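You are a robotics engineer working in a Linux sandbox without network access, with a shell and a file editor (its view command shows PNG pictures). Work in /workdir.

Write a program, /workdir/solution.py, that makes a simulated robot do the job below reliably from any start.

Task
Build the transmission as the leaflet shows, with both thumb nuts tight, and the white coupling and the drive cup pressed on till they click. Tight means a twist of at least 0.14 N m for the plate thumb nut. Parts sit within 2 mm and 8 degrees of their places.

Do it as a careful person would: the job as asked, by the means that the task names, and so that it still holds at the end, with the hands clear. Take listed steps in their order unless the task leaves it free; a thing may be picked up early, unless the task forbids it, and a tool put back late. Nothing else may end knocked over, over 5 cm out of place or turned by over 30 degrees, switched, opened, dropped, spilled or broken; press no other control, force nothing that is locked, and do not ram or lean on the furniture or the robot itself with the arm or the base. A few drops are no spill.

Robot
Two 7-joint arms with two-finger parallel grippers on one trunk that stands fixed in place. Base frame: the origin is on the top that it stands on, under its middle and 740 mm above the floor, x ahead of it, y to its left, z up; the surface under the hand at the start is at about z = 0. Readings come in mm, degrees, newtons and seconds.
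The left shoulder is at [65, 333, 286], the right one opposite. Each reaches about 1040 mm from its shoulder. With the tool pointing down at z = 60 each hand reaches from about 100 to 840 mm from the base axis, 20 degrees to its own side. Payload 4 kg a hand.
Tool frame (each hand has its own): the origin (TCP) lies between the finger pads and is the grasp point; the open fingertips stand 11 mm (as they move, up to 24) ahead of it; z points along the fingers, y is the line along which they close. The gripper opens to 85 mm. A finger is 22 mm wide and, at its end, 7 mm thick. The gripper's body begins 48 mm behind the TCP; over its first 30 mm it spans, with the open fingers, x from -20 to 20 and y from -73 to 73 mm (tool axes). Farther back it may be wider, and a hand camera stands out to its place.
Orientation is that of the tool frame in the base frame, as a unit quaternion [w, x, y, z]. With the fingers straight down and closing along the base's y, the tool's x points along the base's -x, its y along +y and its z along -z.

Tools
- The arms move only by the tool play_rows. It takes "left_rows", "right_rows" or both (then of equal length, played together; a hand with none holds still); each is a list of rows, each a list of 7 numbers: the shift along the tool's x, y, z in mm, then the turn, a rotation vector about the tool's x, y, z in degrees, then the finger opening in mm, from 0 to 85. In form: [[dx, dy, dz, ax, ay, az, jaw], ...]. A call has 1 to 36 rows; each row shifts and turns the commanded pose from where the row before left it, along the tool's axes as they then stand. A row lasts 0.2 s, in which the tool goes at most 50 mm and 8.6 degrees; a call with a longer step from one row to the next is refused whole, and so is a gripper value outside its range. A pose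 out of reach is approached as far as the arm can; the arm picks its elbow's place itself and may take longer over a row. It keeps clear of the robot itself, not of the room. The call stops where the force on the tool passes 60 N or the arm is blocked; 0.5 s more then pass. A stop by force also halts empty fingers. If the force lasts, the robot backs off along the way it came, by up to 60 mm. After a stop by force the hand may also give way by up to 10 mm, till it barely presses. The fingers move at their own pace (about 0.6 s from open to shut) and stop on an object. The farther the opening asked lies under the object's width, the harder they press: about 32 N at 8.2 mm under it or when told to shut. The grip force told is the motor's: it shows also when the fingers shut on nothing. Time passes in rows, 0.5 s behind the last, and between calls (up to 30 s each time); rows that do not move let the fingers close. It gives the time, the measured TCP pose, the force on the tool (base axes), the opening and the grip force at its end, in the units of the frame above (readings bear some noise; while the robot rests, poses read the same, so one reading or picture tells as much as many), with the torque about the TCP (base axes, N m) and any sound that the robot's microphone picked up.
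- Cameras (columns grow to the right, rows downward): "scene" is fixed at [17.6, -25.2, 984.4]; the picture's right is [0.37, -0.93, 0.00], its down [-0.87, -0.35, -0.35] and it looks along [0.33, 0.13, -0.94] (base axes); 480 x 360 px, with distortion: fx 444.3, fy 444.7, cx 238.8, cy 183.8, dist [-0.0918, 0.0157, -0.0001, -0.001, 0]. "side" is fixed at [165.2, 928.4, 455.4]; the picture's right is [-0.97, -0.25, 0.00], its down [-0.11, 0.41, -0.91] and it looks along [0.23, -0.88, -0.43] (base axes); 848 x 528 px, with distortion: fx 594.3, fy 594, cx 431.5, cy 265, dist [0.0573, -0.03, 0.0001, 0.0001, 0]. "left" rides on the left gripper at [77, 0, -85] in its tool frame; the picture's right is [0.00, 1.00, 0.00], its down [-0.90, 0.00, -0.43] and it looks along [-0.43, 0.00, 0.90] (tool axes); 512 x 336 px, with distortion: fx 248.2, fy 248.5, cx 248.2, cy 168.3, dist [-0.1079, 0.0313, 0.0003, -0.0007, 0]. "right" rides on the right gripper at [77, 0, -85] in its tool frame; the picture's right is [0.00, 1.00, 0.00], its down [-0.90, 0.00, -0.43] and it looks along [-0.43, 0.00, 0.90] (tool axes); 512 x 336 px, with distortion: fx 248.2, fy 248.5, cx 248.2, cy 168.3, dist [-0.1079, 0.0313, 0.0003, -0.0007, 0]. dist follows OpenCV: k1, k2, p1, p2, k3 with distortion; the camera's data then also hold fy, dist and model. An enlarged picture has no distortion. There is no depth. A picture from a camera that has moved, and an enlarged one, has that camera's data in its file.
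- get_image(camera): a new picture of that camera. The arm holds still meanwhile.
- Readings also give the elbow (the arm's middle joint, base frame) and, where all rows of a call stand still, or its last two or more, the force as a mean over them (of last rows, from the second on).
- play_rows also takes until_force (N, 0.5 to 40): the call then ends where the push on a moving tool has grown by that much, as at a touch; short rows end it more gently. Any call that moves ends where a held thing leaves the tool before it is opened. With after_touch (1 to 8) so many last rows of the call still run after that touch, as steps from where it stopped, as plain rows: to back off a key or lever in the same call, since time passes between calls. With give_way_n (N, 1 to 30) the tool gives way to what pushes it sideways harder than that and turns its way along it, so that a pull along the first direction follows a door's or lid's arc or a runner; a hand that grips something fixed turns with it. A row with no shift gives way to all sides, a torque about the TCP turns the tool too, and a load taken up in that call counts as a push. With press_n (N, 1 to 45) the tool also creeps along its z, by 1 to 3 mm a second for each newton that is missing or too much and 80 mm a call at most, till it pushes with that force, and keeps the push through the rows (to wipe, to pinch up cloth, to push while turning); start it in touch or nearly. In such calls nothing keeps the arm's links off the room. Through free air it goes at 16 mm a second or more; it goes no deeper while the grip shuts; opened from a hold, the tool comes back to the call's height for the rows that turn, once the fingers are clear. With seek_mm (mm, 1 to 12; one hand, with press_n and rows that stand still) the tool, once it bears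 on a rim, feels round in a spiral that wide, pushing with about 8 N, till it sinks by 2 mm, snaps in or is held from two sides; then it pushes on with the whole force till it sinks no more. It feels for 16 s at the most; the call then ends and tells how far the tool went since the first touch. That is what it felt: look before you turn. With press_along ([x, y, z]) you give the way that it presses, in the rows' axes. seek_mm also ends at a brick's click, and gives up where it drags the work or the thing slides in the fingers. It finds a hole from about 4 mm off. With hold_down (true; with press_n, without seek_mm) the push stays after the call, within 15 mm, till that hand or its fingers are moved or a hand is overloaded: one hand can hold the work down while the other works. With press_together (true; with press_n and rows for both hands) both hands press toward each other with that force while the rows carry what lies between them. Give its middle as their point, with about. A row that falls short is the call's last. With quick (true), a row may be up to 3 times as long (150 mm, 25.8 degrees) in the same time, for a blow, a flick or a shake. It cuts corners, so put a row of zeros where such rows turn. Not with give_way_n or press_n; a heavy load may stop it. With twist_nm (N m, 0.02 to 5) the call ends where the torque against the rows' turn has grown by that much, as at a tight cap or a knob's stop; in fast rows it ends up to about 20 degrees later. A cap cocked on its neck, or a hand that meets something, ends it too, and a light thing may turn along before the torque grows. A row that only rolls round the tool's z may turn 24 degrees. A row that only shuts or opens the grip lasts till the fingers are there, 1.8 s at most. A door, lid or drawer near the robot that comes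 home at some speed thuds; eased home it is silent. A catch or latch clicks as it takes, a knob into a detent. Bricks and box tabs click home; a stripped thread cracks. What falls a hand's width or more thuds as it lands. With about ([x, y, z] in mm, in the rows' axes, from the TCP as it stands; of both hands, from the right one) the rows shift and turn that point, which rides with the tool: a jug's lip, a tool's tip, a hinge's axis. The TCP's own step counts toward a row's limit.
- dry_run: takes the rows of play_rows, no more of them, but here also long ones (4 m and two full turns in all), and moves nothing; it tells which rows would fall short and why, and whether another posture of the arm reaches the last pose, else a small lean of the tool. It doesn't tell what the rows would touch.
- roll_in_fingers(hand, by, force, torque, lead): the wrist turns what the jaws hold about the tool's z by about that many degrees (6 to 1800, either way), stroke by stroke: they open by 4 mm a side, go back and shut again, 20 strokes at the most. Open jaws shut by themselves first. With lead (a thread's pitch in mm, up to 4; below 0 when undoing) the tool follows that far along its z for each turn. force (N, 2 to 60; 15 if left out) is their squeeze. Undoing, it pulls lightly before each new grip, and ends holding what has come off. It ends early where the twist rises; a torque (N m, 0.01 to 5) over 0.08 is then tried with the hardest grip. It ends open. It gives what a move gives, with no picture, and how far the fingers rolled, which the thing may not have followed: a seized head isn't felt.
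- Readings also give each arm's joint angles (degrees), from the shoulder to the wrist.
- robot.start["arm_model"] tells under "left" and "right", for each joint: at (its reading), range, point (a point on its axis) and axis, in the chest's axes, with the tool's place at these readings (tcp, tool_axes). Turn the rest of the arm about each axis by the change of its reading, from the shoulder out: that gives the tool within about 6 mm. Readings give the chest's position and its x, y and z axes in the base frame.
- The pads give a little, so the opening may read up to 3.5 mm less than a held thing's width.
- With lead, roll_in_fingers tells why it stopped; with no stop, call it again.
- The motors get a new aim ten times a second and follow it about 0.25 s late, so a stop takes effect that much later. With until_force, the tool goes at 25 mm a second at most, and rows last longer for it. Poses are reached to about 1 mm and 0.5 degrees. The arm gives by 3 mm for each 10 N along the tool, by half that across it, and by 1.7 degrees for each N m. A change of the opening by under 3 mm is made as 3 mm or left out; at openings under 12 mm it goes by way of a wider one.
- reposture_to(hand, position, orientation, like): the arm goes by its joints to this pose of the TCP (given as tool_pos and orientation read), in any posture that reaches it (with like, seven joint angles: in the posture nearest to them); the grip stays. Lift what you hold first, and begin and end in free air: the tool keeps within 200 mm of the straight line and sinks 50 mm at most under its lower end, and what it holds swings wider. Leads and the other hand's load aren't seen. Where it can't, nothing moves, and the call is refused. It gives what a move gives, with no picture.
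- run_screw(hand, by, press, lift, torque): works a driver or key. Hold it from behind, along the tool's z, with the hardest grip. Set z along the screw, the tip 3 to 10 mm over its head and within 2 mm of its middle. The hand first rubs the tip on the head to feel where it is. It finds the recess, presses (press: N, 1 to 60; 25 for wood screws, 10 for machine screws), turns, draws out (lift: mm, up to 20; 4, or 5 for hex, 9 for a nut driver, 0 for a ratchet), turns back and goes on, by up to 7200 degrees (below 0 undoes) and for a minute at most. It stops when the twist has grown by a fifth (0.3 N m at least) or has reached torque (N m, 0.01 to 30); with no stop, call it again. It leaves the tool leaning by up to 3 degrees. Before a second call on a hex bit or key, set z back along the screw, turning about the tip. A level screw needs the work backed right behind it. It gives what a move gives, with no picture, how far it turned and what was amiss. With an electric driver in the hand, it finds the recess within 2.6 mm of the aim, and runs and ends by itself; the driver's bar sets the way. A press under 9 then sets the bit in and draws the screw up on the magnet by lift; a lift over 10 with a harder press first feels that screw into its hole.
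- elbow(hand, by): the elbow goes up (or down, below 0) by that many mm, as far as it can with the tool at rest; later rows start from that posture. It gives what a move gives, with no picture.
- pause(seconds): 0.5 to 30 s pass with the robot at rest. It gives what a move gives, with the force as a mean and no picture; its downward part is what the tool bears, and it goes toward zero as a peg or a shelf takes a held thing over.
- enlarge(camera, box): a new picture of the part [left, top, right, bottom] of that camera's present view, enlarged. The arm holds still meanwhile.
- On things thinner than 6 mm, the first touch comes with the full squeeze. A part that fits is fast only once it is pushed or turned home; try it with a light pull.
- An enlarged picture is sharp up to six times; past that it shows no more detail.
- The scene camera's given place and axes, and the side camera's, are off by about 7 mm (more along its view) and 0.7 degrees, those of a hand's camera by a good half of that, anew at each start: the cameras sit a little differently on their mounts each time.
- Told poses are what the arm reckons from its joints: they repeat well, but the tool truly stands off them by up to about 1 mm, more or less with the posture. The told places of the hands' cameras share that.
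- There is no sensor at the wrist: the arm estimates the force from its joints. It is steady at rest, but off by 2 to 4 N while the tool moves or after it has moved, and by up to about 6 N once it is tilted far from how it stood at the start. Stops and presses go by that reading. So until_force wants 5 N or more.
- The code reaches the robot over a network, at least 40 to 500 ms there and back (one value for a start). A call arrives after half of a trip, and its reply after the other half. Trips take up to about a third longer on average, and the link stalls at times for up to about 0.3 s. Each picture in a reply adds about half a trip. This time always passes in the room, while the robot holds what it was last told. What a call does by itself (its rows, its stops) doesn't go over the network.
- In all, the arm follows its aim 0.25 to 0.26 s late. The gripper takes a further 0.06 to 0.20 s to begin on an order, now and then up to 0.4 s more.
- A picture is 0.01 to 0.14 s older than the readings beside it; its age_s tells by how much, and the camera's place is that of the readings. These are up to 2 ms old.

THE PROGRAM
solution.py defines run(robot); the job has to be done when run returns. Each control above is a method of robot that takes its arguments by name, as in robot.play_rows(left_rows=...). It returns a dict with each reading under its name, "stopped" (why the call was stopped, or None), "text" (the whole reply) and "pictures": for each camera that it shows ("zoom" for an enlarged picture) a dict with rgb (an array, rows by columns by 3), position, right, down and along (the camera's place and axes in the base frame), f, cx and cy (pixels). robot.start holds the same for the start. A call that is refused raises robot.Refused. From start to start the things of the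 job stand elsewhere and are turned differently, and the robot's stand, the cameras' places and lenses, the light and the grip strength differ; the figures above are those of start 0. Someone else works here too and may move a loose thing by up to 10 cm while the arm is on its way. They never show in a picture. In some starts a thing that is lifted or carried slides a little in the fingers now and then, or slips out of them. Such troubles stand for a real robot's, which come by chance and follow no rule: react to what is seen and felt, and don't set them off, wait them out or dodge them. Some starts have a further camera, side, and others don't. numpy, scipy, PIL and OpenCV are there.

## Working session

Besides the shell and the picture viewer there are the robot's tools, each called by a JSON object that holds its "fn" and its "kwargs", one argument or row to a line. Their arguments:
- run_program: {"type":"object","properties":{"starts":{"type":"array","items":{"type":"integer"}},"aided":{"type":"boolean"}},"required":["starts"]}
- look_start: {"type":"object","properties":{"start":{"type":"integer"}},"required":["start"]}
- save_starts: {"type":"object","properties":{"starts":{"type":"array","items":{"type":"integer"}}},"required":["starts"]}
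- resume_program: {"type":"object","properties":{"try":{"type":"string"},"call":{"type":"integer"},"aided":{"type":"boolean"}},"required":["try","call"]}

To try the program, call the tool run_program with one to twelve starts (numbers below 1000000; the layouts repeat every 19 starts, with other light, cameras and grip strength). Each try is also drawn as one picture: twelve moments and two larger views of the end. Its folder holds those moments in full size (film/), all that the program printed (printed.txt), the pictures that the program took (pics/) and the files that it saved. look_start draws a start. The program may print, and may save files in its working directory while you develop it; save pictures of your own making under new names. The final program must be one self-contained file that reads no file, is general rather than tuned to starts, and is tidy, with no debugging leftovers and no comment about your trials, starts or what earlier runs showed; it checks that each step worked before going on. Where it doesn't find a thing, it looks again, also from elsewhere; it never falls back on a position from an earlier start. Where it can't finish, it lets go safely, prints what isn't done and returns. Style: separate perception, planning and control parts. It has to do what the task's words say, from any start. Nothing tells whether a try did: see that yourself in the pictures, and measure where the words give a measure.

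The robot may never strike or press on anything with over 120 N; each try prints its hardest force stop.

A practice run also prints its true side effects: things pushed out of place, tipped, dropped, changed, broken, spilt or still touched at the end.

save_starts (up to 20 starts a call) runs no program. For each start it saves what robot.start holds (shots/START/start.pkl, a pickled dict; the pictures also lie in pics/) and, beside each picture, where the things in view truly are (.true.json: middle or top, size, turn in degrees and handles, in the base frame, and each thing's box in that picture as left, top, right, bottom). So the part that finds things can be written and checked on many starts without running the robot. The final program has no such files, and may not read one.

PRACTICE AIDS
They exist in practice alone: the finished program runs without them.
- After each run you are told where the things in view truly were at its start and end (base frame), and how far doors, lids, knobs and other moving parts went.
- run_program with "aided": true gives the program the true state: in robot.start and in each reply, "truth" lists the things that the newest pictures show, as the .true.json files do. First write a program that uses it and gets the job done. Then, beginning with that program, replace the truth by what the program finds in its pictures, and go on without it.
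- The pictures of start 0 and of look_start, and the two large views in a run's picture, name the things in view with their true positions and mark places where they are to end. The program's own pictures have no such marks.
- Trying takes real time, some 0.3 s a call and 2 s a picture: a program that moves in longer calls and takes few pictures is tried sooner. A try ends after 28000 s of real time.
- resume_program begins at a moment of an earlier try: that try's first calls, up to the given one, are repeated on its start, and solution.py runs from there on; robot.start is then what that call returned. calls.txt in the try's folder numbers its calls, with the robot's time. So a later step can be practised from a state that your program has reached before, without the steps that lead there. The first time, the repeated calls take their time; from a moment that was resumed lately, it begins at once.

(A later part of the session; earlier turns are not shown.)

```bash
cd /workdir; ls; ls runs | tail -30; wc -l src/*.py; for d in runs/017_*; do echo "== $d"; grep -n -i -E "built|not done|TROUBLES|snap|click|tight|twist" $d/printed.txt | cut -c1-200 | tail -12; done
```

```text
dev
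pics
runs
shots
solution.py
src
start0
011_start35
011_start36
011_start37
012_start0
013_start0
014_start0
014_start21
014_start23
014_start25
015_start23
016_start0
016_start1
016_start11
016_start21
016_start22
016_start25
016_start27
016_start5
017_start39
017_start41
017_start42
017_start43
017_start45
017_start46
017_start47
017_start48
017_start49
017_start50
017_start51
017_start52
   210 src/a_head.py
   189 src/b_kit.py
   313 src/c_see.py
   486 src/d_scene.py
    53 src/e_plan.py
   378 src/f_grasp.py
   241 src/g_arm.py
   373 src/h_job.py
  2243 total
== runs/017_start39
141:[474 t832]   .. roll_in_fingers 109.0  the twist at the wrist rose to the torque asked for
142:[475 t843]   .. roll_in_fingers 2.0  the twist at the wrist rose to the torque asked for
159:[517 t1039]   .. roll_in_fingers 916.0  the twist at the wrist rose to the torque asked for
160:[518 t1050]   .. roll_in_fingers 2.0  the twist at the wrist rose to the torque asked for
174:[559 t1113]   .. play_rows  snap None
189:[600 t1170]   .. play_rows  snap None
192:The transmission is built.
194:TROUBLES 0 [] cpu 124
== runs/017_start41
180:[669 t1238]   .. roll_in_fingers 2.0  the twist at the wrist rose to the torque asked for
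181:[670 t1249]   .. roll_in_fingers 2.0  the twist at the wrist rose to the torque asked for
203:[739 t1488]   .. roll_in_fingers 926.0  the twist at the wrist rose to the torque asked for
204:[740 t1500]   .. roll_in_fingers 1.0  the twist at the wrist rose to the torque asked for
218:[781 t1559]   .. play_rows  snap None
234:[823 t1624]   .. play_rows  snap None
237:The transmission is built.
239:TROUBLES 3 ['194:small gear:the right arm was stopped: stopped in row 5 (right hand): the held thi', '441:upper plate:the right arm was stopped: stopped in row 5 (right hand): the held thi', '687:
== runs/017_start42
154:[497 t1026]   .. roll_in_fingers 72.0  the twist at the wrist rose to the torque asked for
155:[498 t1038]   .. roll_in_fingers 2.0  the twist at the wrist rose to the torque asked for
208:[622 t1445]   .. roll_in_fingers 22.0  the twist at the wrist rose to the torque asked for
209:[623 t1457]   .. roll_in_fingers 2.0  the twist at the wrist rose to the torque asked for
223:[664 t1527]   .. play_rows  snap None
238:[706 t1603]   .. play_rows  snap None
241:The transmission is built.
243:TROUBLES 1 ['563:thumb nut at the axle end:the thumb nut is not in its place'] cpu 128
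== runs/017_start43
159:[511 t1028]   .. roll_in_fingers 133.0  the twist at the wrist rose to the torque asked for
160:[512 t1040]   .. roll_in_fingers 2.0  the twist at the wrist rose to the torque asked for
178:[556 t1270]   .. roll_in_fingers 158.0  the twist at the wrist rose to the torque asked for
179:[557 t1282]   .. roll_in_fingers 2.0  the twist at the wrist rose to the torque asked for
193:[598 t1345]   .. play_rows  snap None
209:[641 t1424]   .. play_rows  snap None
212:The transmission is built.
214:TROUBLES 1 ['210:small gear:the small gear lies otherwise than it seemed'] cpu 146
== runs/017_start45
142:[466 t865]   .. roll_in_fingers 109.0  the twist at the wrist rose to the torque asked for
143:[467 t876]   .. roll_in_fingers 2.0  the twist at the wrist rose to the torque asked for
161:[511 t1115]   .. roll_in_fingers 2.0  the twist at the wrist rose to the torque asked for
162:[512 t1127]   .. roll_in_fingers 2.0  the twist at the wrist rose to the torque asked for
176:[552 t1185]   .. play_rows  snap None
191:[595 t1259]   .. play_rows  snap None
194:The transmission is built.
196:TROUBLES 0 [] cpu 150
== runs/017_start46
195:[808 t1895]   .. roll_in_fingers 21.0  the twist at the wrist rose to the torque asked for
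196:[809 t1907]   .. roll_in_fingers 2.0  the twist at the wrist rose to the torque asked for
214:[852 t2147]   .. roll_in_fingers 151.0  the twist at the wrist rose to the torque asked for
215:[853 t2159]   .. roll_in_fingers 1.0  the twist at the wrist rose to the torque asked for
229:[895 t2228]   .. play_rows  snap None
243:[935 t2283]   .. play_rows  snap None
246:The transmission is built.
248:TROUBLES 10 ['266:sleeve at the motor end:the sleeve has been moved', '358:upper plate:the right arm was stopped: stopped in row 4 (right hand): the held thi', '454:upper idler bearing:the right a
== runs/017_start47
138:[464 t803]   .. roll_in_fingers 906.0  the twist at the wrist rose to the torque asked for
139:[465 t815]   .. roll_in_fingers 2.0  the twist at the wrist rose to the torque asked for
157:[509 t1041]   .. roll_in_fingers 130.0  the twist at the wrist rose to the torque asked for
158:[510 t1052]   .. roll_in_fingers 2.0  the twist at the wrist rose to the torque asked for
172:[551 t1100]   .. play_rows  snap None
187:[592 t1166]   .. play_rows  snap None
190:The transmission is built.
192:TROUBLES 0 [] cpu 113
== runs/017_start48
140:[469 t960]   .. roll_in_fingers 157.0  the twist at the wrist rose to the torque asked for
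141:[470 t972]   .. roll_in_fingers 2.0  the twist at the wrist rose to the torque asked for
159:[513 t1195]   .. roll_in_fingers 133.0  the twist at the wrist rose to the torque asked for
160:[514 t1206]   .. roll_in_fingers 2.0  the twist at the wrist rose to the torque asked for
174:[555 t1271]   .. play_rows  snap None
190:[597 t1338]   .. play_rows  snap None
193:The transmission is built.
195:TROUBLES 0 [] cpu 120
== runs/017_start49
159:[508 t1004]   .. roll_in_fingers 55.0  the twist at the wrist rose to the torque asked for
160:[509 t1016]   .. roll_in_fingers 2.0  the twist at the wrist rose to the torque asked for
178:[552 t1245]   .. roll_in_fingers 134.0  the twist at the wrist rose to the torque asked for
179:[553 t1256]   .. roll_in_fingers 2.0  the twist at the wrist rose to the torque asked for
193:[594 t1318]   .. play_rows  snap None
208:[635 t1383]   .. play_rows  snap None
211:The transmission is built.
213:TROUBLES 0 [] cpu 176
== runs/017_start50
154:[495 t987]   .. roll_in_fingers 133.0  the twist at the wrist rose to the torque asked for
155:[496 t999]   .. roll_in_fingers 2.0  the twist at the wrist rose to the torque asked for
171:[539 t1228]   .. roll_in_fingers 906.0  the twist at the wrist rose to the torque asked for
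172:[540 t1240]   .. roll_in_fingers 2.0  the twist at the wrist rose to the torque asked for
186:[582 t1313]   .. play_rows  snap None
201:[627 t1405]   .. play_rows  snap None
204:The transmission is built.
206:TROUBLES 0 [] cpu 127
== runs/017_start51
171:[618 t1546]   .. roll_in_fingers 72.0  the twist at the wrist rose to the torque asked for
172:[619 t1558]   .. roll_in_fingers 2.0  the twist at the wrist rose to the torque asked for
197:[735 t1959]   .. roll_in_fingers 72.0  the twist at the wrist rose to the torque asked for
198:[736 t1971]   .. roll_in_fingers 2.0  the twist at the wrist rose to the torque asked for
212:[777 t2046]   .. play_rows  snap None
227:[818 t2126]   .. play_rows  snap None
230:The transmission is built.
232:TROUBLES 8 ['285:sleeve at the axle end:the sleeve is out of reach', '314:sleeve at the axle end:the sleeve lies otherwise than it seemed', '321:sleeve at the axle end:the sleeve lies otherwise th
== runs/017_start52
160:[521 t1024]   .. roll_in_fingers 916.0  the twist at the wrist rose to the torque asked for
161:[522 t1035]   .. roll_in_fingers 1.0  the twist at the wrist rose to the torque asked for
179:[566 t1269]   .. roll_in_fingers 2.0  the twist at the wrist rose to the torque asked for
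180:[567 t1281]   .. roll_in_fingers 2.0  the twist at the wrist rose to the torque asked for
194:[607 t1357]   .. play_rows  snap None
207:[655 t1457]   .. play_rows  snap stopped in row 3 (left hand): it sank and bears again, or is held from two sides; the comm
214:The transmission is built.
216:TROUBLES 2 ['469:thumb nut at the motor end:the left arm was stopped: stopped in row 4 (left hand): the held thing', '613:coupling:the coupling is out of reach'] cpu 96
```

```bash
cd /workdir; cat src/a_head.py src/b_kit.py
```

```text
"""Builds the crawler transmission shown on the leaflet, with two arms and their hand cameras.

Parts of this file: geometry, the kit, perception, planning, control and the job.
Lengths are in mm and angles in degrees; a pose is a 4 x 4 matrix.
"""
import contextlib
import itertools
import math
from dataclasses import dataclass, field
from enum import IntEnum
from functools import cache, cached_property

import cv2
import numpy as np
from scipy import ndimage
from scipy.spatial.transform import Rotation


class Trouble(Exception):
    """A step did not go as planned, and may be tried again."""


class GiveUp(Exception):
    """The job cannot be finished."""


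# ======================================================================================
# Geometry
# ======================================================================================

def frame(rotation=np.eye(3), position=(0, 0, 0)):
    pose = np.eye(4)
    pose[:3, :3], pose[:3, 3] = rotation, position
    return pose


def inverse(pose):
    return np.linalg.inv(pose)


def apply(pose, points):
    return np.asarray(points) @ pose[:3, :3].T + pose[:3, 3]


def shift(x=0.0, y=0.0, z=0.0):
    return frame(position=(x, y, z))


def turn(axis, degrees):
    return frame(Rotation.from_euler(axis, degrees, degrees=True).as_matrix())


def twist(step):
    """The pose for a shift (first three numbers) and a rotation vector (last three)."""
    return frame(Rotation.from_rotvec(step[3:], degrees=True).as_matrix(), step[:3])


def untwist(pose):
    return np.r_[pose[:3, 3], Rotation.from_matrix(pose[:3, :3]).as_rotvec(degrees=True)]


def unit(vectors):
    return vectors / (np.linalg.norm(vectors, axis=-1, keepdims=True) + 1e-12)


def angle_between(a, b):
    return math.degrees(math.acos(np.clip(np.dot(a, b), -1, 1)))


def lean(pose):
    """The angle between a pose's z and the vertical."""
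    return angle_between(pose[:3, 2], (0, 0, 1))


def heading(pose):
    return math.degrees(math.atan2(pose[1, 0], pose[0, 0]))


def along(start, end):
    """A pose at the start whose z points to the end."""
    return frame(Rotation.align_vectors([end - start], [(0, 0, 1)])[0].as_matrix(), start)


def spun_like(pose, other):
    """The pose, turned about its z so that its x comes nearest to the other's."""
    return pose @ turn("z", heading(inverse(pose) @ other))


def grid(*axes):
    return np.stack(np.meshgrid(*axes, indexing="ij"), -1).reshape(-1, len(axes)).astype(float)


def span(reach, step):
    count = math.ceil(reach / step)
    return np.arange(-count, count + 1) * step


def circle(radius, z, x=0.0):
    """Edge samples (point and tangent) on a level circle."""
    angle = np.linspace(0, 2 * np.pi, max(16, int(5 * radius)), endpoint=False)
    cos, sin = np.cos(angle), np.sin(angle)
    return np.stack([x + radius * cos, radius * sin, z + 0 * angle, -sin, cos, 0 * angle], 1)


def line(start, end, step):
    start, end = np.array(start, float), np.array(end, float)
    count = max(2, int(np.linalg.norm(end - start) / step))
    share = (np.arange(count) + 0.5)[:, None] / count
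    return np.hstack([start + share * (end - start), np.tile(unit(end - start), (count, 1))])


def polygon(corners, z, step=2.5):
    return np.vstack([line((*a, z), (*b, z), step) for a, b in zip(corners, corners[1:] + corners[:1])])


class Shape:
    """A union of upright cylinders (x, y, radius, z0, z1) and boxes (low corner, high corner),
    with its sharp edges and, from the lowest up, its bores (x, radius, z0, z1)."""

    def __init__(self, edges=(), cylinders=(), boxes=(), bores=()):
        self.edges = np.vstack([np.zeros((0, 6)), *edges])
        self.cylinders, self.bores = list(cylinders), list(bores)
        self.boxes = [(np.array(low, float), np.array(high, float)) for low, high in boxes]
        bounds = self.boxes + [((x - r, y - r, z0), (x + r, y + r, z1)) for x, y, r, z0, z1 in self.cylinders]
        self.low, self.high = np.min([b[0] for b in bounds], 0), np.max([b[1] for b in bounds], 0)
        self.middle = (self.low + self.high) / 2
        self.size = np.linalg.norm(self.high - self.low) / 2

    def corners(self):
        return grid(*zip(self.low, self.high))

    def distance(self, points):
        """The distance of points from the solid; below zero inside it."""
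        nearest = np.full(points.shape[:-1], np.inf)
        gaps = [np.maximum(low - points, points - high) for low, high in self.boxes]
        for x, y, radius, z0, z1 in self.cylinders:
            gaps.append(np.stack([np.hypot(points[..., 0] - x, points[..., 1] - y) - radius,
                                  np.maximum(z0 - points[..., 2], points[..., 2] - z1)], -1))
        for gap in gaps:
            outside = np.sqrt((np.maximum(gap, 0) ** 2).sum(-1))
            nearest = np.minimum(nearest, outside + np.minimum(gap.max(-1), 0))
        return nearest

    def relief(self, points):
        """The height of the solid's top, straight over or under points."""
        flat, level = points[..., :2], np.full(points.shape[:-1], -np.inf)
        tops = [(((flat > low[:2]) & (flat < high[:2])).all(-1), high[2]) for low, high in self.boxes]
        tops += [(np.linalg.norm(flat - (x, y), axis=-1) < radius, z1) for x, y, radius, _, z1 in self.cylinders]
        for within, top in tops:
            level[within & (level < top)] = top
        for x, radius, z0, z1 in reversed(self.bores):
            level[(np.linalg.norm(flat - (x, 0), axis=-1) < radius) & (level == z1)] = z0
        return level

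    def hides(self, points, eye, margin):
        """Which points the solid, grown by a margin, hides from the eye."""
        points, hidden = points.copy(), np.zeros(len(points), bool)
        for x, radius, z0, z1 in self.bores:
            within = (np.hypot(points[:, 0] - x, points[:, 1]) < radius + 0.1) & \
                     (points[:, 2] > z0 - 0.1) & (points[:, 2] < z1)
            inner = points[within]
            points[within] = inner + (eye - inner) * ((z1 - inner[:, 2]) / (eye[2] - inner[:, 2]))[:, None]
            hidden |= within & (np.hypot(points[:, 0] - x, points[:, 1]) > radius + 0.1)
        ray = eye - points + 1e-9
        for low, high in self.boxes:
            a, b = (low - margin - points) / ray, (high + margin - points) / ray
            hidden |= np.maximum(np.minimum(a, b).max(1), 0) < np.minimum(np.maximum(a, b).min(1), 1)
        for x, y, radius, z0, z1 in self.cylinders:
            a, b = (z0 - margin - points[:, 2]) / ray[:, 2], (z1 + margin - points[:, 2]) / ray[:, 2]
            enter, leave = np.maximum(np.minimum(a, b), 0), np.minimum(np.maximum(a, b), 1)
            off, flat = points[:, :2] - (x, y), ray[:, :2]
            closest = np.clip(-(off * flat).sum(1) / (flat ** 2).sum(1), enter, leave)
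            hidden |= (enter < leave) & (((off + closest[:, None] * flat) ** 2).sum(1) < (radius + margin) ** 2)
        return hidden

    def outline(self, eye):
        """Samples of the edges and silhouettes that an eye sees."""
        samples = [self.edges]
        for x, y, radius, z0, z1 in self.cylinders:
            away = math.hypot(eye[0] - x, eye[1] - y)
            if away > radius + 0.15 * abs(eye[2] - z1):
                for side in (-1, 1):
                    angle = math.atan2(eye[1] - y, eye[0] - x) + side * math.acos(radius / away)
                    foot = (x + radius * math.cos(angle), y + radius * math.sin(angle))
                    step = 1.2 * math.hypot(away, eye[2] - z1) / away
                    samples.append(line((*foot, z0), (*foot, z1), step))
        samples = np.vstack(samples)
        return samples[~self.hides(samples[:, :3], eye, -0.15)]


@dataclass(eq=False)
class Solid:
    shape: Shape
    pose: np.ndarray

    @property
    def middle(self):
        return apply(self.pose, self.shape.middle)

    def corners(self):
        return apply(self.pose, self.shape.corners())

    def distance(self, points):
        return self.shape.distance(apply(inverse(self.pose), points))

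    def hides(self, points, eye, margin=0.7):
        back = inverse(self.pose)
        return self.shape.hides(apply(back, points), apply(back, eye), margin)


# ======================================================================================
# The kit and the robot's own measures
# ======================================================================================

POCKETS = (-39.0, -11.0, 29.0)  # along the base, from its MOTOR end
STUDS = (-74.0, 74.0)
LOWER_TOP, UPPER_TOP, PLATE_THICKNESS, POCKET_DEPTH, STUD_TOP = 24.0, 63.0, 8.0, 4.0, 69.0
MAT_TOP, PEG_SHOULDER, PLATE_REST = 7.0, 14.0, 15.0
PITCH = 1.0  # of the studs' thread
HUB_FOOT = 8.7  # how far a shaft stands out under its hub
CUP_FIT, COUPLING_FIT = 8.0, 7.2  # how far it goes into them


Colour = IntEnum("Colour", "WOOD MAT RED BLUE BRASS GREY BLACK GLARE OTHER", start=0)


def plate_shape(bottom, on_block):
    """One of the two red plates; the lower one comes with its block and studs."""
    top = bottom + PLATE_THICKNESS
    floor = top - POCKET_DEPTH
    centres = ((72, 12), (-72, 12), (-72, -12), (72, -12))
    rim = [(x + 15.9 * math.cos(a), y + 15.9 * math.sin(a)) for quarter, (x, y) in enumerate(centres)
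           for a in np.radians(90 * quarter + 22.5 * np.arange(5))]
    edges = [polygon(rim, top), polygon(rim, bottom)]
    edges += [circle(r, z, x) for x in POCKETS for r, z in ((11.55, top), (6.5, floor), (6.5, bottom))]
    bores = [(x, *bore) for x in POCKETS for bore in ((6.5, bottom, floor), (11.55, floor, top))]
    boxes = [((-87.9, -12, bottom), (87.9, 12, top)), ((-72, -27.9, bottom), (72, 27.9, top))]
    cylinders = [(x, y, 15.7, bottom, top) for x, y in centres]
    if on_block:
        edges.append(polygon([(97.6, 41.8), (-97.6, 41.8), (-97.6, -41.8), (97.6, -41.8)], bottom - 0.4, 4))
        edges += [circle(2.05, STUD_TOP, x) for x in STUDS]
        boxes.append(((-97.6, -41.8, 0), (97.6, 41.8, bottom - 0.4)))
        cylinders += [(x, 0, 2.9, top, STUD_TOP - 1) for x in STUDS]
    else:
        edges += [circle(3.6, z, x) for x in STUDS for z in (top, bottom)]
        bores += [(x, 3.6, bottom, top) for x in STUDS]
    return Shape(edges, cylinders, boxes, bores)


def round_shape(cylinders, rims):
    return Shape([circle(*rim) for rim in rims], [(0, 0, *cylinder) for cylinder in cylinders])


def gear_shape(radius, height):
    return round_shape([(3.75, 1.1, height - 1.1), (5.85, HUB_FOOT, 35), (radius, 15, 27)],
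                       [(2.65, height), (3.75, height - 1.1), (5.85, 35), (5.85, 27), (radius, 27),
                        (radius, 15), (5.85, 15), (5.85, HUB_FOOT), (3.75, 1.1), (2.65, 0)])


@dataclass(eq=False)
class Kind:
    """A sort of part. Its frame has the origin in the middle of its foot and z along its axis."""
    name: str
    shape: Shape
    height: float
    zones: tuple = ()          # where it may be gripped, the best first: (z0, z1, width)
    hold: float = 8.0          # the length of contact with the pads that is wanted
    drop: float = 0.0          # how far over its seat it may be let go
    reversible: bool = False   # whether either end may be the top
    most_tilt: float = 90.0    # the largest angle between tool and axis when it is fitted
    colours: tuple = ()        # its own colour first, then those of shade and reflections
    rests: tuple = ()          # the leans in which it can lie when it isn't upright
    evident: float = 0.23      # the score that tells it in its slot from the empty slot


STEEL = (Colour.GREY, Colour.BLACK, Colour.WOOD, Colour.MAT, Colour.RED)
BRASS = (Colour.BRASS, Colour.GREY, Colour.BLACK, Colour.WOOD, Colour.OTHER)
BLACK = (Colour.BLACK, Colour.GREY)
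BASE = Kind("base", plate_shape(LOWER_TOP - PLATE_THICKNESS, True), STUD_TOP)
PLATE = Kind("upper plate", plate_shape(0, False), 8, ((0, 8, 56),), most_tilt=0, evident=0.4)
BEARING = Kind("bearing", round_shape([(10.95, 0, 7)], [(r, z) for r in (10.82, 9.48, 5.6, 4.46) for z in (0, 7)]),
               7, ((0, 7, 22),), 4.2, 2.5, True, 22, (Colour.BLUE, *STEEL), (30, 90), 0.45)
SMALL_GEAR = Kind("small gear", gear_shape(12.95, 56), 56, ((37, 55, 7.5), (15, 27, 23)), 15,
                  colours=BRASS, rests=(63, 90, 105))
IDLER_GEAR = Kind("idler gear", gear_shape(16.95, 48), 48, ((37, 47, 7.5), (15, 27, 31)), 10,
                  colours=STEEL, rests=(52, 90, 119))
LARGE_GEAR = Kind("large gear", gear_shape(24.9, 56), 56, ((37, 55, 7.5), (15, 27, 47)), 15,
                  colours=BLACK, rests=(37, 90, 124))
SLEEVE = Kind("sleeve", round_shape([(7.9, 0, 31)], [(r, z) for r in (7.85, 4.16) for z in (0, 31)]),
              31, ((0, 31, 15.5),), 14, reversible=True, colours=STEEL, rests=(30, 90))
NUT = Kind("thumb nut", round_shape([(9.05, 0, 13), (9.9, 2.5, 13)], [(9.9, 13), (3.25, 13), (9.05, 0), (3.25, 0)]),
           13, ((1, 13, 20),), 8, 4.0, reversible=True, most_tilt=40, colours=BRASS, rests=(34, 90))
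CUP = Kind("drive cup", round_shape([(8.95, 0, 21)], [(8.83, 21), (6.73, 21), (5.95, 20.2), (8.9, 0), (4, 0)]),
           21, ((0, 21, 18),), 12, colours=BLACK, rests=(30, 90, 180))
COUPLING = Kind("coupling", round_shape([(8, 0, 9.4), (5.5, 9.4, 13.9)],
                                        [(8, 0), (8, 3.9), (8, 5.8), (8, 9.4), (5.5, 13.9), (4.5, 15), (4, 0)]),
                15, ((0, 9.4, 16),), 7, 2.5, most_tilt=40, colours=(Colour.GREY,), rests=(30, 90, 180))
GEARS, FASTENED = (SMALL_GEAR, IDLER_GEAR, LARGE_GEAR), (NUT, CUP, COUPLING)
PEGGED = {BEARING: PEG_SHOULDER, PLATE: PLATE_REST}  # the levels at which they are laid out on pegs
ROUND_KINDS = (BEARING, *GEARS, SLEEVE, *FASTENED)


@dataclass(eq=False)
class Part(Solid):
    kind: Kind = None
    score: float = 0.0
    unsure: bool = False  # whether it wants a close look before anything is planned for it


def part_at(kind, pose, score=0.0):
    return Part(kind.shape, pose, kind, score)


@dataclass(eq=False)
class Slot:
    """A part's place in the finished transmission, in the base's frame."""
    name: str
    kind: Kind
    x: float
    z: float
    host: Kind     # what it goes on or into
    mouth: float   # the height at which its foot first meets the assembly
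    filled: bool = False
    done: bool = False

    def pose(self, base):
        return base @ shift(self.x, 0, self.z)

    def part(self, base):
        return part_at(self.kind, self.pose(base))


def leaflet_steps():
    """The slots in the leaflet's order."""
    shafts, ends = list(zip(("motor", "idler", "axle"), POCKETS)), list(zip(("motor", "axle"), STUDS))
    gears = list(zip(GEARS, POCKETS))
    lower, upper = LOWER_TOP - POCKET_DEPTH, UPPER_TOP - POCKET_DEPTH
    gear_foot = lower + BEARING.height - HUB_FOOT
    shaft_top = gear_foot + SMALL_GEAR.height
    return [*(Slot(f"lower {name} bearing", BEARING, x, lower, BASE, LOWER_TOP) for name, x in shafts),
            *(Slot(gear.name, gear, x, gear_foot, BEARING, lower + BEARING.height) for gear, x in gears),
            *(Slot(f"sleeve at the {name} end", SLEEVE, x, LOWER_TOP, BASE, STUD_TOP) for name, x in ends),
            Slot("upper plate", PLATE, 0, UPPER_TOP - PLATE_THICKNESS, BASE, shaft_top),
            *(Slot(f"upper {name} bearing", BEARING, x, upper, PLATE, shaft_top) for name, x in shafts),
            *(Slot(f"thumb nut at the {name} end", NUT, x, UPPER_TOP, BASE, STUD_TOP) for name, x in ends),
            Slot("drive cup", CUP, POCKETS[2], shaft_top - CUP_FIT, BEARING, shaft_top),
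            Slot("coupling", COUPLING, POCKETS[0], shaft_top - COUPLING_FIT, BEARING, shaft_top)]


def box(low, high, pose=np.eye(4)):
    return Solid(Shape(boxes=[(low, high)]), pose)


def post(radius, bottom, top, pose):
    return Solid(Shape(cylinders=[(0, 0, radius, bottom, top)]), pose)


def leaflet_stand(foot, width):
    """The leaning leaflet and the room behind it, from the middle of its front edge."""
    return box((0, -width / 2, -20), (250, width / 2, 305), foot @ turn("y", 25))


COLUMNS = {hand: Solid(Shape(cylinders=[(0, 0, 49, 0, 200), (0, 0, 64, 200, 345)]), shift(60, y))
           for hand, y in (("left", 330), ("right", -330))}
MAST = [post(52, 0, 85, shift()), box((-110, -28, 80), (77, 28, 108)), post(22, 0, 1000, shift(z=105) @ turn("y", -14))]
TOOL_DOWN = turn("y", 180)
FULL_OPENING, PAD_HALF_WIDTH, PAD_LENGTH, WRIST_LENGTH = 85.0, 11.0, 37.5, 310.0


def fingertip(opening):
    """How far the fingertips stand ahead of the TCP."""
    return math.sqrt(57.15 ** 2 - (opening / 2 - 6) ** 2) - 32.85


def finger_shape(opening):
    """The fingers and their links, as they block the hand camera's view."""
    half, tip = opening / 2, fingertip(opening)
    boxes = []
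    for side in (-1, 1):
        for width, inner, outer, near, far in ((11, 0, 7.5, 0, 38), (7.5, 7, 13, 6, 42), (14, 2, 31, 37, 56),
                                               (20, -8, 42, 56, 75)):
            y = sorted((side * (half + inner), side * (half + outer)))
            boxes.append(((-width, y[0], tip - far), (width, y[1], tip - near)))
    return Shape(boxes=boxes)


@cache
def hand_points(opening):
    """Points on the surface of the hand, in the tool's frame; close together at the fingertips."""
    body = [((-20, -73, -97), (20, 73, -48)), ((-38, -38, -175), (38, 38, -95)), ((-57, -15, -122), (-35, 15, -82)),
            ((35, -14, -118), (97, 14, -82)), ((30, -46, -175), (79, 46, -125))]
    found = []
    for low, high in finger_shape(opening).boxes + body:
        step = 4.5 if high[2] > fingertip(opening) - 10 else 14
        points = grid(*(np.linspace(a, b, 2 * math.ceil((b - a) / step / 2) + 1) for a, b in zip(low, high)))
        found.append(points[(np.isclose(points, low) | np.isclose(points, high)).sum(1) >= 2 - (step < 5)])
    return np.vstack(found)
```

```bash
cd /workdir; cat src/c_see.py
```

```text
# ======================================================================================
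# Perception: fitting the kit's shapes to the edges in pictures
# ======================================================================================

EDGE_LEVEL = 0.012  # the slope of root brightness, per pixel, that counts as half an edge
DIRECTIONS = 12


def slopes(rgb, blur):
    root = cv2.GaussianBlur(np.sqrt(rgb.astype(np.float32) / 255), (0, 0), blur)
    return cv2.Sobel(root, -1, 1, 0, scale=1 / 8), cv2.Sobel(root, -1, 0, 1, scale=1 / 8)


def edge_strength(gx, gy, nx, ny):
    """How much more the colour changes along the normal (nx, ny) than across it."""
    along, across = gx * nx + gy * ny, gy * nx - gx * ny
    return np.maximum(np.sqrt((along ** 2).sum(-1)) - np.sqrt((across ** 2).sum(-1)), 0)


def sample(image, pixels, method=cv2.INTER_LINEAR):
    """The image's values at a table of pixel places."""
    pixels = pixels.astype(np.float32)
    return cv2.remap(image, pixels[..., 0], pixels[..., 1], method)


def tints(rgb):
    """The logarithms of red and of blue over green."""
    soft = cv2.GaussianBlur(rgb, (0, 0), 0.8).astype(np.float32) + 4
    return np.log(soft[..., ::2] / soft[..., 1:2])


def wood_tint(views):
    """The tint of the table, as the commonest warm one in pictures of it."""
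    found = np.concatenate([tints(view.rgb)[::4, ::4].reshape(-1, 2) for view in views])
    warm = found[(found[:, 0] - found[:, 1] > 0.15) & (found[:, 0] < 0.5)]
    tint = np.percentile(warm[:, 0], 55), np.percentile(warm[:, 1], 40)
    return np.median(warm[np.linalg.norm(warm - tint, axis=1) < 0.11], 0)


def colour_classes(rgb, wood):
    """Sorts the pixels by their tint against the table's, which takes the camera's colour cast out."""
    red, blue = np.moveaxis(tints(rgb) - wood, -1, 0)
    light = rgb[..., 1]
    classes = np.full(light.shape, Colour.OTHER, np.uint8)
    classes[(abs(red + 0.1) < 0.13) & (abs(blue - 0.25) < 0.2)] = Colour.GREY
    classes[(abs(red) < 0.25) & (blue < -0.1)] = Colour.BRASS
    classes[(abs(red) < 0.09) & (blue > -0.18) & (blue < 0.12)] = Colour.WOOD
    classes[(red < -0.1) & (blue > 0.5)] = Colour.BLUE
    classes[np.hypot(red + 0.39, blue - 0.34) < 0.14] = Colour.MAT
    bare = light[(classes == Colour.WOOD) | (classes == Colour.MAT)]
    usual, bright = np.percentile(bare, (50, 85)) if len(bare) > 500 else (150, 180)
    classes[light < 0.36 * usual] = Colour.BLACK
    classes[light > min(1.25 * bright, 249)] = Colour.GLARE
    classes[(red > 0.3) & (blue > 0)] = Colour.RED
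    return classes


def camera_pose(picture):
    axes = np.stack([picture["right"], picture["down"], picture["along"]], 1)
    return frame(Rotation.from_matrix(axes).as_matrix(), picture["position"])


class Camera:
    """A hand camera: its lens, its mounting on the tool and the tint that the table has in it."""

    def __init__(self, picture, reading):
        self.lens, self.pairs = picture, []
        self.correction, self.wood = np.eye(4), None
        self.learn(picture, reading)

    def learn(self, picture, reading):
        """The camera's place is told more exactly than the tool's. From all pairs of the two so far,
        this tells the mounting from the bias of the tool's readings."""
        self.pairs.append((reading, camera_pose(picture)))
        tools, cameras = np.array(self.pairs).swapaxes(0, 1)
        rows = np.vstack([*(np.hstack([tool[:3, :3], np.eye(3)]) for tool in tools), np.diag([0.3, 0.3, 3], 3)[:3]])
        offsets = np.r_[(cameras - tools)[:, :3, 3].ravel(), 0, 0, 0]
        place, self.bias = np.linalg.lstsq(rows, offsets, rcond=None)[0].reshape(2, 3)
        self.mount = frame(Rotation.from_matrix((inverse(tools) @ cameras)[:, :3, :3]).mean().as_matrix(), place)

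    @property
    def size(self):
        return np.array(self.lens["rgb"].shape[1::-1], float)

    def pixels(self, points, tool):
        local = apply(inverse(tool @ self.mount @ self.correction), points)
        flat = local[:, :2] / np.maximum(local[:, 2:], 30)
        square = np.minimum((flat ** 2).sum(1, keepdims=True), 2)
        k1, k2 = self.lens.get("dist", (0, 0))[:2]
        return flat * (1 + k1 * square + k2 * square ** 2) * self.lens["f"] + (self.lens["cx"], self.lens["cy"])

    def would_show(self, points, tool, hiders):
        """The share of the points that a picture from a tool pose would show."""
        pixels, eye = self.pixels(points, tool), (tool @ self.mount @ self.correction)[:3, 3]
        shown = ((pixels > 8) & (pixels < self.size - 8)).all(1)
        for solid in hiders:
            shown &= ~solid.hides(points, eye)
        return shown.mean()

    def box_around(self, points, tool):
        """The part of the picture that holds the points, as far as the camera's field does."""
        pixels, whole = self.pixels(points, tool), self.size
        low, high = np.clip(pixels.min(0), 0, whole), np.clip(pixels.max(0), 0, whole)
        size = whole * np.clip(((high - low + 6) / whole).max(), 1 / 6, 1)
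        corner = np.clip((low + high - size) / 2, 0, whole - size)
        return [*corner, *(corner + size)]


class View:
    """An enlarged picture with its pinhole camera and the solids of the hand that stand in it."""

    def __init__(self, picture, camera, blockers=()):
        self.rgb, self.focal = picture["rgb"], picture["f"]
        self.centre = np.array([picture["cx"], picture["cy"]])
        self.told, self.camera, self.blockers = camera_pose(picture), camera, blockers
        self.tables = {}

    @cached_property
    def slopes(self):
        return slopes(self.rgb, 0.8)

    @cached_property
    def colours(self):
        return colour_classes(self.rgb, self.camera.wood)

    @property
    def pose(self):
        return self.told @ self.camera.correction

    @property
    def tool(self):
        return self.told @ inverse(self.camera.mount)

    @property
    def eye(self):
        return self.pose[:3, 3]

    def project(self, points):
        local = apply(inverse(self.pose), points)
        return self.centre + self.focal * local[..., :2] / np.maximum(local[..., 2:], 1)

    def on_level(self, pixels, z):
        """Where the rays through pixels meet the level z."""
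        flat = (np.asarray(pixels, float) - self.centre) / self.focal
        rays = np.concatenate([flat, np.ones_like(flat[..., :1])], -1) @ self.pose[:3, :3].T
        return self.eye + rays * (z - self.eye[2]) / rays[..., 2:]

    def grain(self, point):
        """The size of a pixel at a point."""
        return max(apply(inverse(self.pose), point)[2], 1) / self.focal

    def shows(self, points, hiders=()):
        pixels, eye = self.project(points), self.eye
        shown = ((pixels > 3) & (pixels < np.array(self.rgb.shape[1::-1]) - 4)).all(-1)
        rays = unit(points - eye)
        for solid in (*self.blockers, *hiders):
            way = solid.middle - eye
            near = shown & (way @ way - (rays @ way) ** 2 < (solid.shape.size + 2) ** 2)
            if near.any():
                shown[near] = ~solid.hides(points[near], eye)
        return shown

    def outline(self, shape, pose, hiders=()):
        """The shape's visible edge samples: points, tangents and normals in the picture."""
        samples = shape.outline(apply(inverse(pose), self.eye))
        points, tangents = apply(pose, samples[:, :3]), samples[:, 3:] @ pose[:3, :3].T
        shown = self.shows(points, hiders)
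        points, tangents = points[shown], tangents[shown]
        normals = unit(self.project(points + 0.1 * tangents) - self.project(points))[:, ::-1] * (1, -1)
        return points, tangents, normals

    def match(self, shape, pose, hiders, reach):
        """For each edge sample: its point, the way across the edge, how far along that way
        the best edge in the picture lies, and how clear that edge is."""
        points, tangents, normals = self.outline(shape, pose, hiders)
        across = unit(np.cross(points - self.eye, tangents))
        if not len(points):
            return points, across, np.zeros(0), np.zeros(0)
        grain = self.grain(points.mean(0))
        reach = max(reach, 1.5 * grain)
        steps = span(reach, 0.6 * grain)
        pixels = self.project(points[:, None] + across[:, None] * steps[:, None])
        profile = edge_strength(*(sample(slope, pixels) for slope in self.slopes), *normals.T[:, :, None, None])
        before, here, after = profile[:, :-2], profile[:, 1:-1], profile[:, 2:]
        clear = np.where((here >= before) & (here > after), here ** 2 / (here ** 2 + EDGE_LEVEL ** 2), 0)
        best = np.arange(len(points)), (clear * here ** 0.25 * np.exp(-1.5 * (steps[1:-1] / reach) ** 2)).argmax(1)
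        bend = np.minimum(before[best] - 2 * here[best] + after[best], -1e-9)
        offset = steps[1:-1][best[1]] + 0.3 * grain * np.clip((before[best] - after[best]) / bend, -1, 1)
        return points, across, offset, clear[best]

    def silhouette(self, shape, pose):
        """The pixels that a round part covers."""
        covered = np.zeros(self.rgb.shape[:2], np.uint8)
        for _, _, radius, z0, z1 in shape.cylinders:
            rims = apply(pose, np.vstack([circle(radius, z0), circle(radius, z1)])[:, :3])
            cv2.fillConvexPoly(covered, cv2.convexHull(np.round(self.project(rims)).astype(np.int32)), 1)
        return covered

    def edge_table(self, scale):
        """For each edge direction, a reduced map that is near 1 close to such an edge."""
        if scale not in self.tables:
            small = cv2.resize(self.rgb, None, fx=1 / scale, fy=1 / scale, interpolation=cv2.INTER_AREA)
            gx, gy = slopes(small, 0.7)
            maps = []
            for angle in np.arange(DIRECTIONS) * np.pi / DIRECTIONS:
                strength = edge_strength(gx, gy, math.cos(angle), math.sin(angle)) ** 2
                clear = strength / (strength + (1.5 * EDGE_LEVEL) ** 2)
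                maps.append(np.pad((clear + cv2.dilate(clear, np.ones((3, 3)))) / 2, 1))
            self.tables[scale] = np.array(maps, np.float32)
        return self.tables[scale]

    def support(self, shape, pose, shifts, grain, hiders=(), most=150):
        """For each shift of the pose, the mean edge evidence along the outline; and its samples' count."""
        points, _, normals = self.outline(shape, pose, hiders)
        count = len(points)
        if not count:
            return np.zeros(len(shifts)), 0
        chosen = np.linspace(0, count - 1, min(count, most)).astype(int)
        points, normals = points[chosen], normals[chosen]
        scale = max(1, round(grain / self.grain(points.mean(0))))
        table = self.edge_table(scale)
        _, rows, columns = table.shape
        local = apply(inverse(self.pose), points).T.astype(np.float32)
        moved = (shifts @ self.pose[:3, :3]).T.astype(np.float32)[:, :, None]
        zoom = np.float32(self.focal / scale) / (local[2] + moved[2])
        cx, cy = np.float32((self.centre + 0.5) / scale + 1)
        column = np.clip((local[0] + moved[0]) * zoom + cx, 0, columns - 1).astype(np.int32)
        row = np.clip((local[1] + moved[1]) * zoom + cy, 0, rows - 1).astype(np.int32)
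        layer = np.round(np.arctan2(normals[:, 1], normals[:, 0]) * DIRECTIONS / np.pi).astype(np.int32) % DIRECTIONS
        return table.ravel()[(layer * rows + row) * columns + column].mean(1), count


def search(shape, poses, shifts, views, grain, hiders=()):
    """Of all the poses, each moved by all the shifts, the one that the edges support best.
    There may be one table of shifts for all poses or one for each."""
    best, best_score = poses[0], -1
    for pose, shifts in zip(poses, np.broadcast_to(shifts, (len(poses), *np.shape(shifts)[-2:]))):
        found = [view.support(shape, pose, shifts, grain, hiders) for view in views]
        scores = sum(evidence * count for evidence, count in found) / (sum(count for _, count in found) + 20)
        if scores.max() > best_score:
            best, best_score = shift(*shifts[scores.argmax()]) @ pose, scores.max()
    return best


def levers(points, across, pivot):
    """How a small twist of the pivot's frame moves edge points across their edges."""
    local, way = apply(inverse(pivot), points), across @ pivot[:3, :3]
    return np.hstack([way, np.radians(np.cross(local, way))])


def robust_step(rows, offsets, weights, now, spread, reach):
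    """The least-squares step that moves samples onto their edges, held to zero by the spread."""
    step, prior = np.zeros(len(now)), 1 / np.asarray(spread, float) ** 2
    for width in (reach, reach / 2, reach / 3, reach / 3):
        trust = 4 * weights / (1 + ((rows @ step - offsets) / width) ** 2)
        step = np.linalg.solve(rows.T @ (rows * trust[:, None]) + np.diag(prior),
                               rows.T @ (offsets * trust) - prior * now)
    return step


def fit(shape, pose, views, spread, hiders=(), reaches=(1.5, 1.0, 0.7, 0.5, 0.4), expected=None, axes=np.eye(4)):
    """Refines a pose. The spread tells how far, along and about the axes, it may differ from the expected."""
    expected = pose if expected is None else expected
    anchor = frame(axes[:3, :3], apply(expected, shape.middle))
    for reach in reaches:
        found = map(np.concatenate, zip(*(view.match(shape, pose, hiders, reach) for view in views)))
        points, across, offsets, weights = found
        pivot = pose @ inverse(expected) @ anchor
        now = untwist(inverse(anchor) @ pivot)
        step = robust_step(levers(points, across, pivot), offsets, weights, now, spread, reach)
        pose = pivot @ twist(step) @ inverse(pivot) @ pose
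    return pose


def agreement(shape, pose, views, hiders=(), tolerance=0.35):
    """The share of a shape's visible outline that lies on edges in the pictures."""
    total, count = 0.0, 0
    for view in views:
        width = max(tolerance, view.grain(apply(pose, shape.middle)))
        _, _, offsets, weights = view.match(shape, pose, hiders, 1.5 * width)
        total += (weights * np.exp(-0.5 * (offsets / width) ** 2)).sum()
        count += len(weights)
    return total / (count + 15)


def calibrate(camera, views, base, hiders):
    """Corrects a hand camera's mounting from several views of the base. Returns the base's pose."""
    shape, shifts, seen = BASE.shape, grid(span(21, 1.5), span(21, 1.5), span(8, 4)), []
    camera.correction = np.eye(4)
    for view in views:
        rough = search(shape, [base @ turn("z", a) for a in (-2, 0, 2)], shifts, [view], 1.2, hiders)
        seen.append(fit(shape, rough, [view], (20, 20, 20, 0.3, 0.3, 5), hiders, (4, 3, 2, 1.5, 1, 0.7)))
    rows = np.vstack([np.hstack([np.eye(3)[:, :2], -view.told[:3, :3]]) for view in views])
    places = np.concatenate([pose[:3, 3] for pose in seen])
    trust = np.ones(len(places))
    for _ in range(5):
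        solution = np.linalg.lstsq(rows * trust[:, None], places * trust, rcond=None)[0]
        trust = 1 / np.hypot(1, rows @ solution - places)
    spin = np.median([heading(inverse(base) @ pose) for pose in seen])
    level = shift(*solution[:2]) @ turn("z", heading(base) + spin)
    state = np.r_[np.zeros(6), solution[2:], np.zeros(3)]
    spread = (20, 20, 0.05, 0.01, 0.01, 5, 10, 10, 10, 0.5, 0.5, 0.5)
    for reach in (3, 2.5, 2, 1.5, 1, 0.7, 0.6, 0.5):
        base, camera.correction, found = level @ twist(state[:6]), twist(state[6:]), []
        for view in views:
            points, across, offsets, weights = view.match(shape, base, hiders, reach)
            rows = np.hstack([levers(points, across, base), -levers(points, across, view.pose)])
            found.append((rows, offsets, weights))
        state = state + robust_step(*map(np.concatenate, zip(*found)), state, spread, reach)
    camera.correction = twist(state[6:])
    return level @ twist(state[:6])
```

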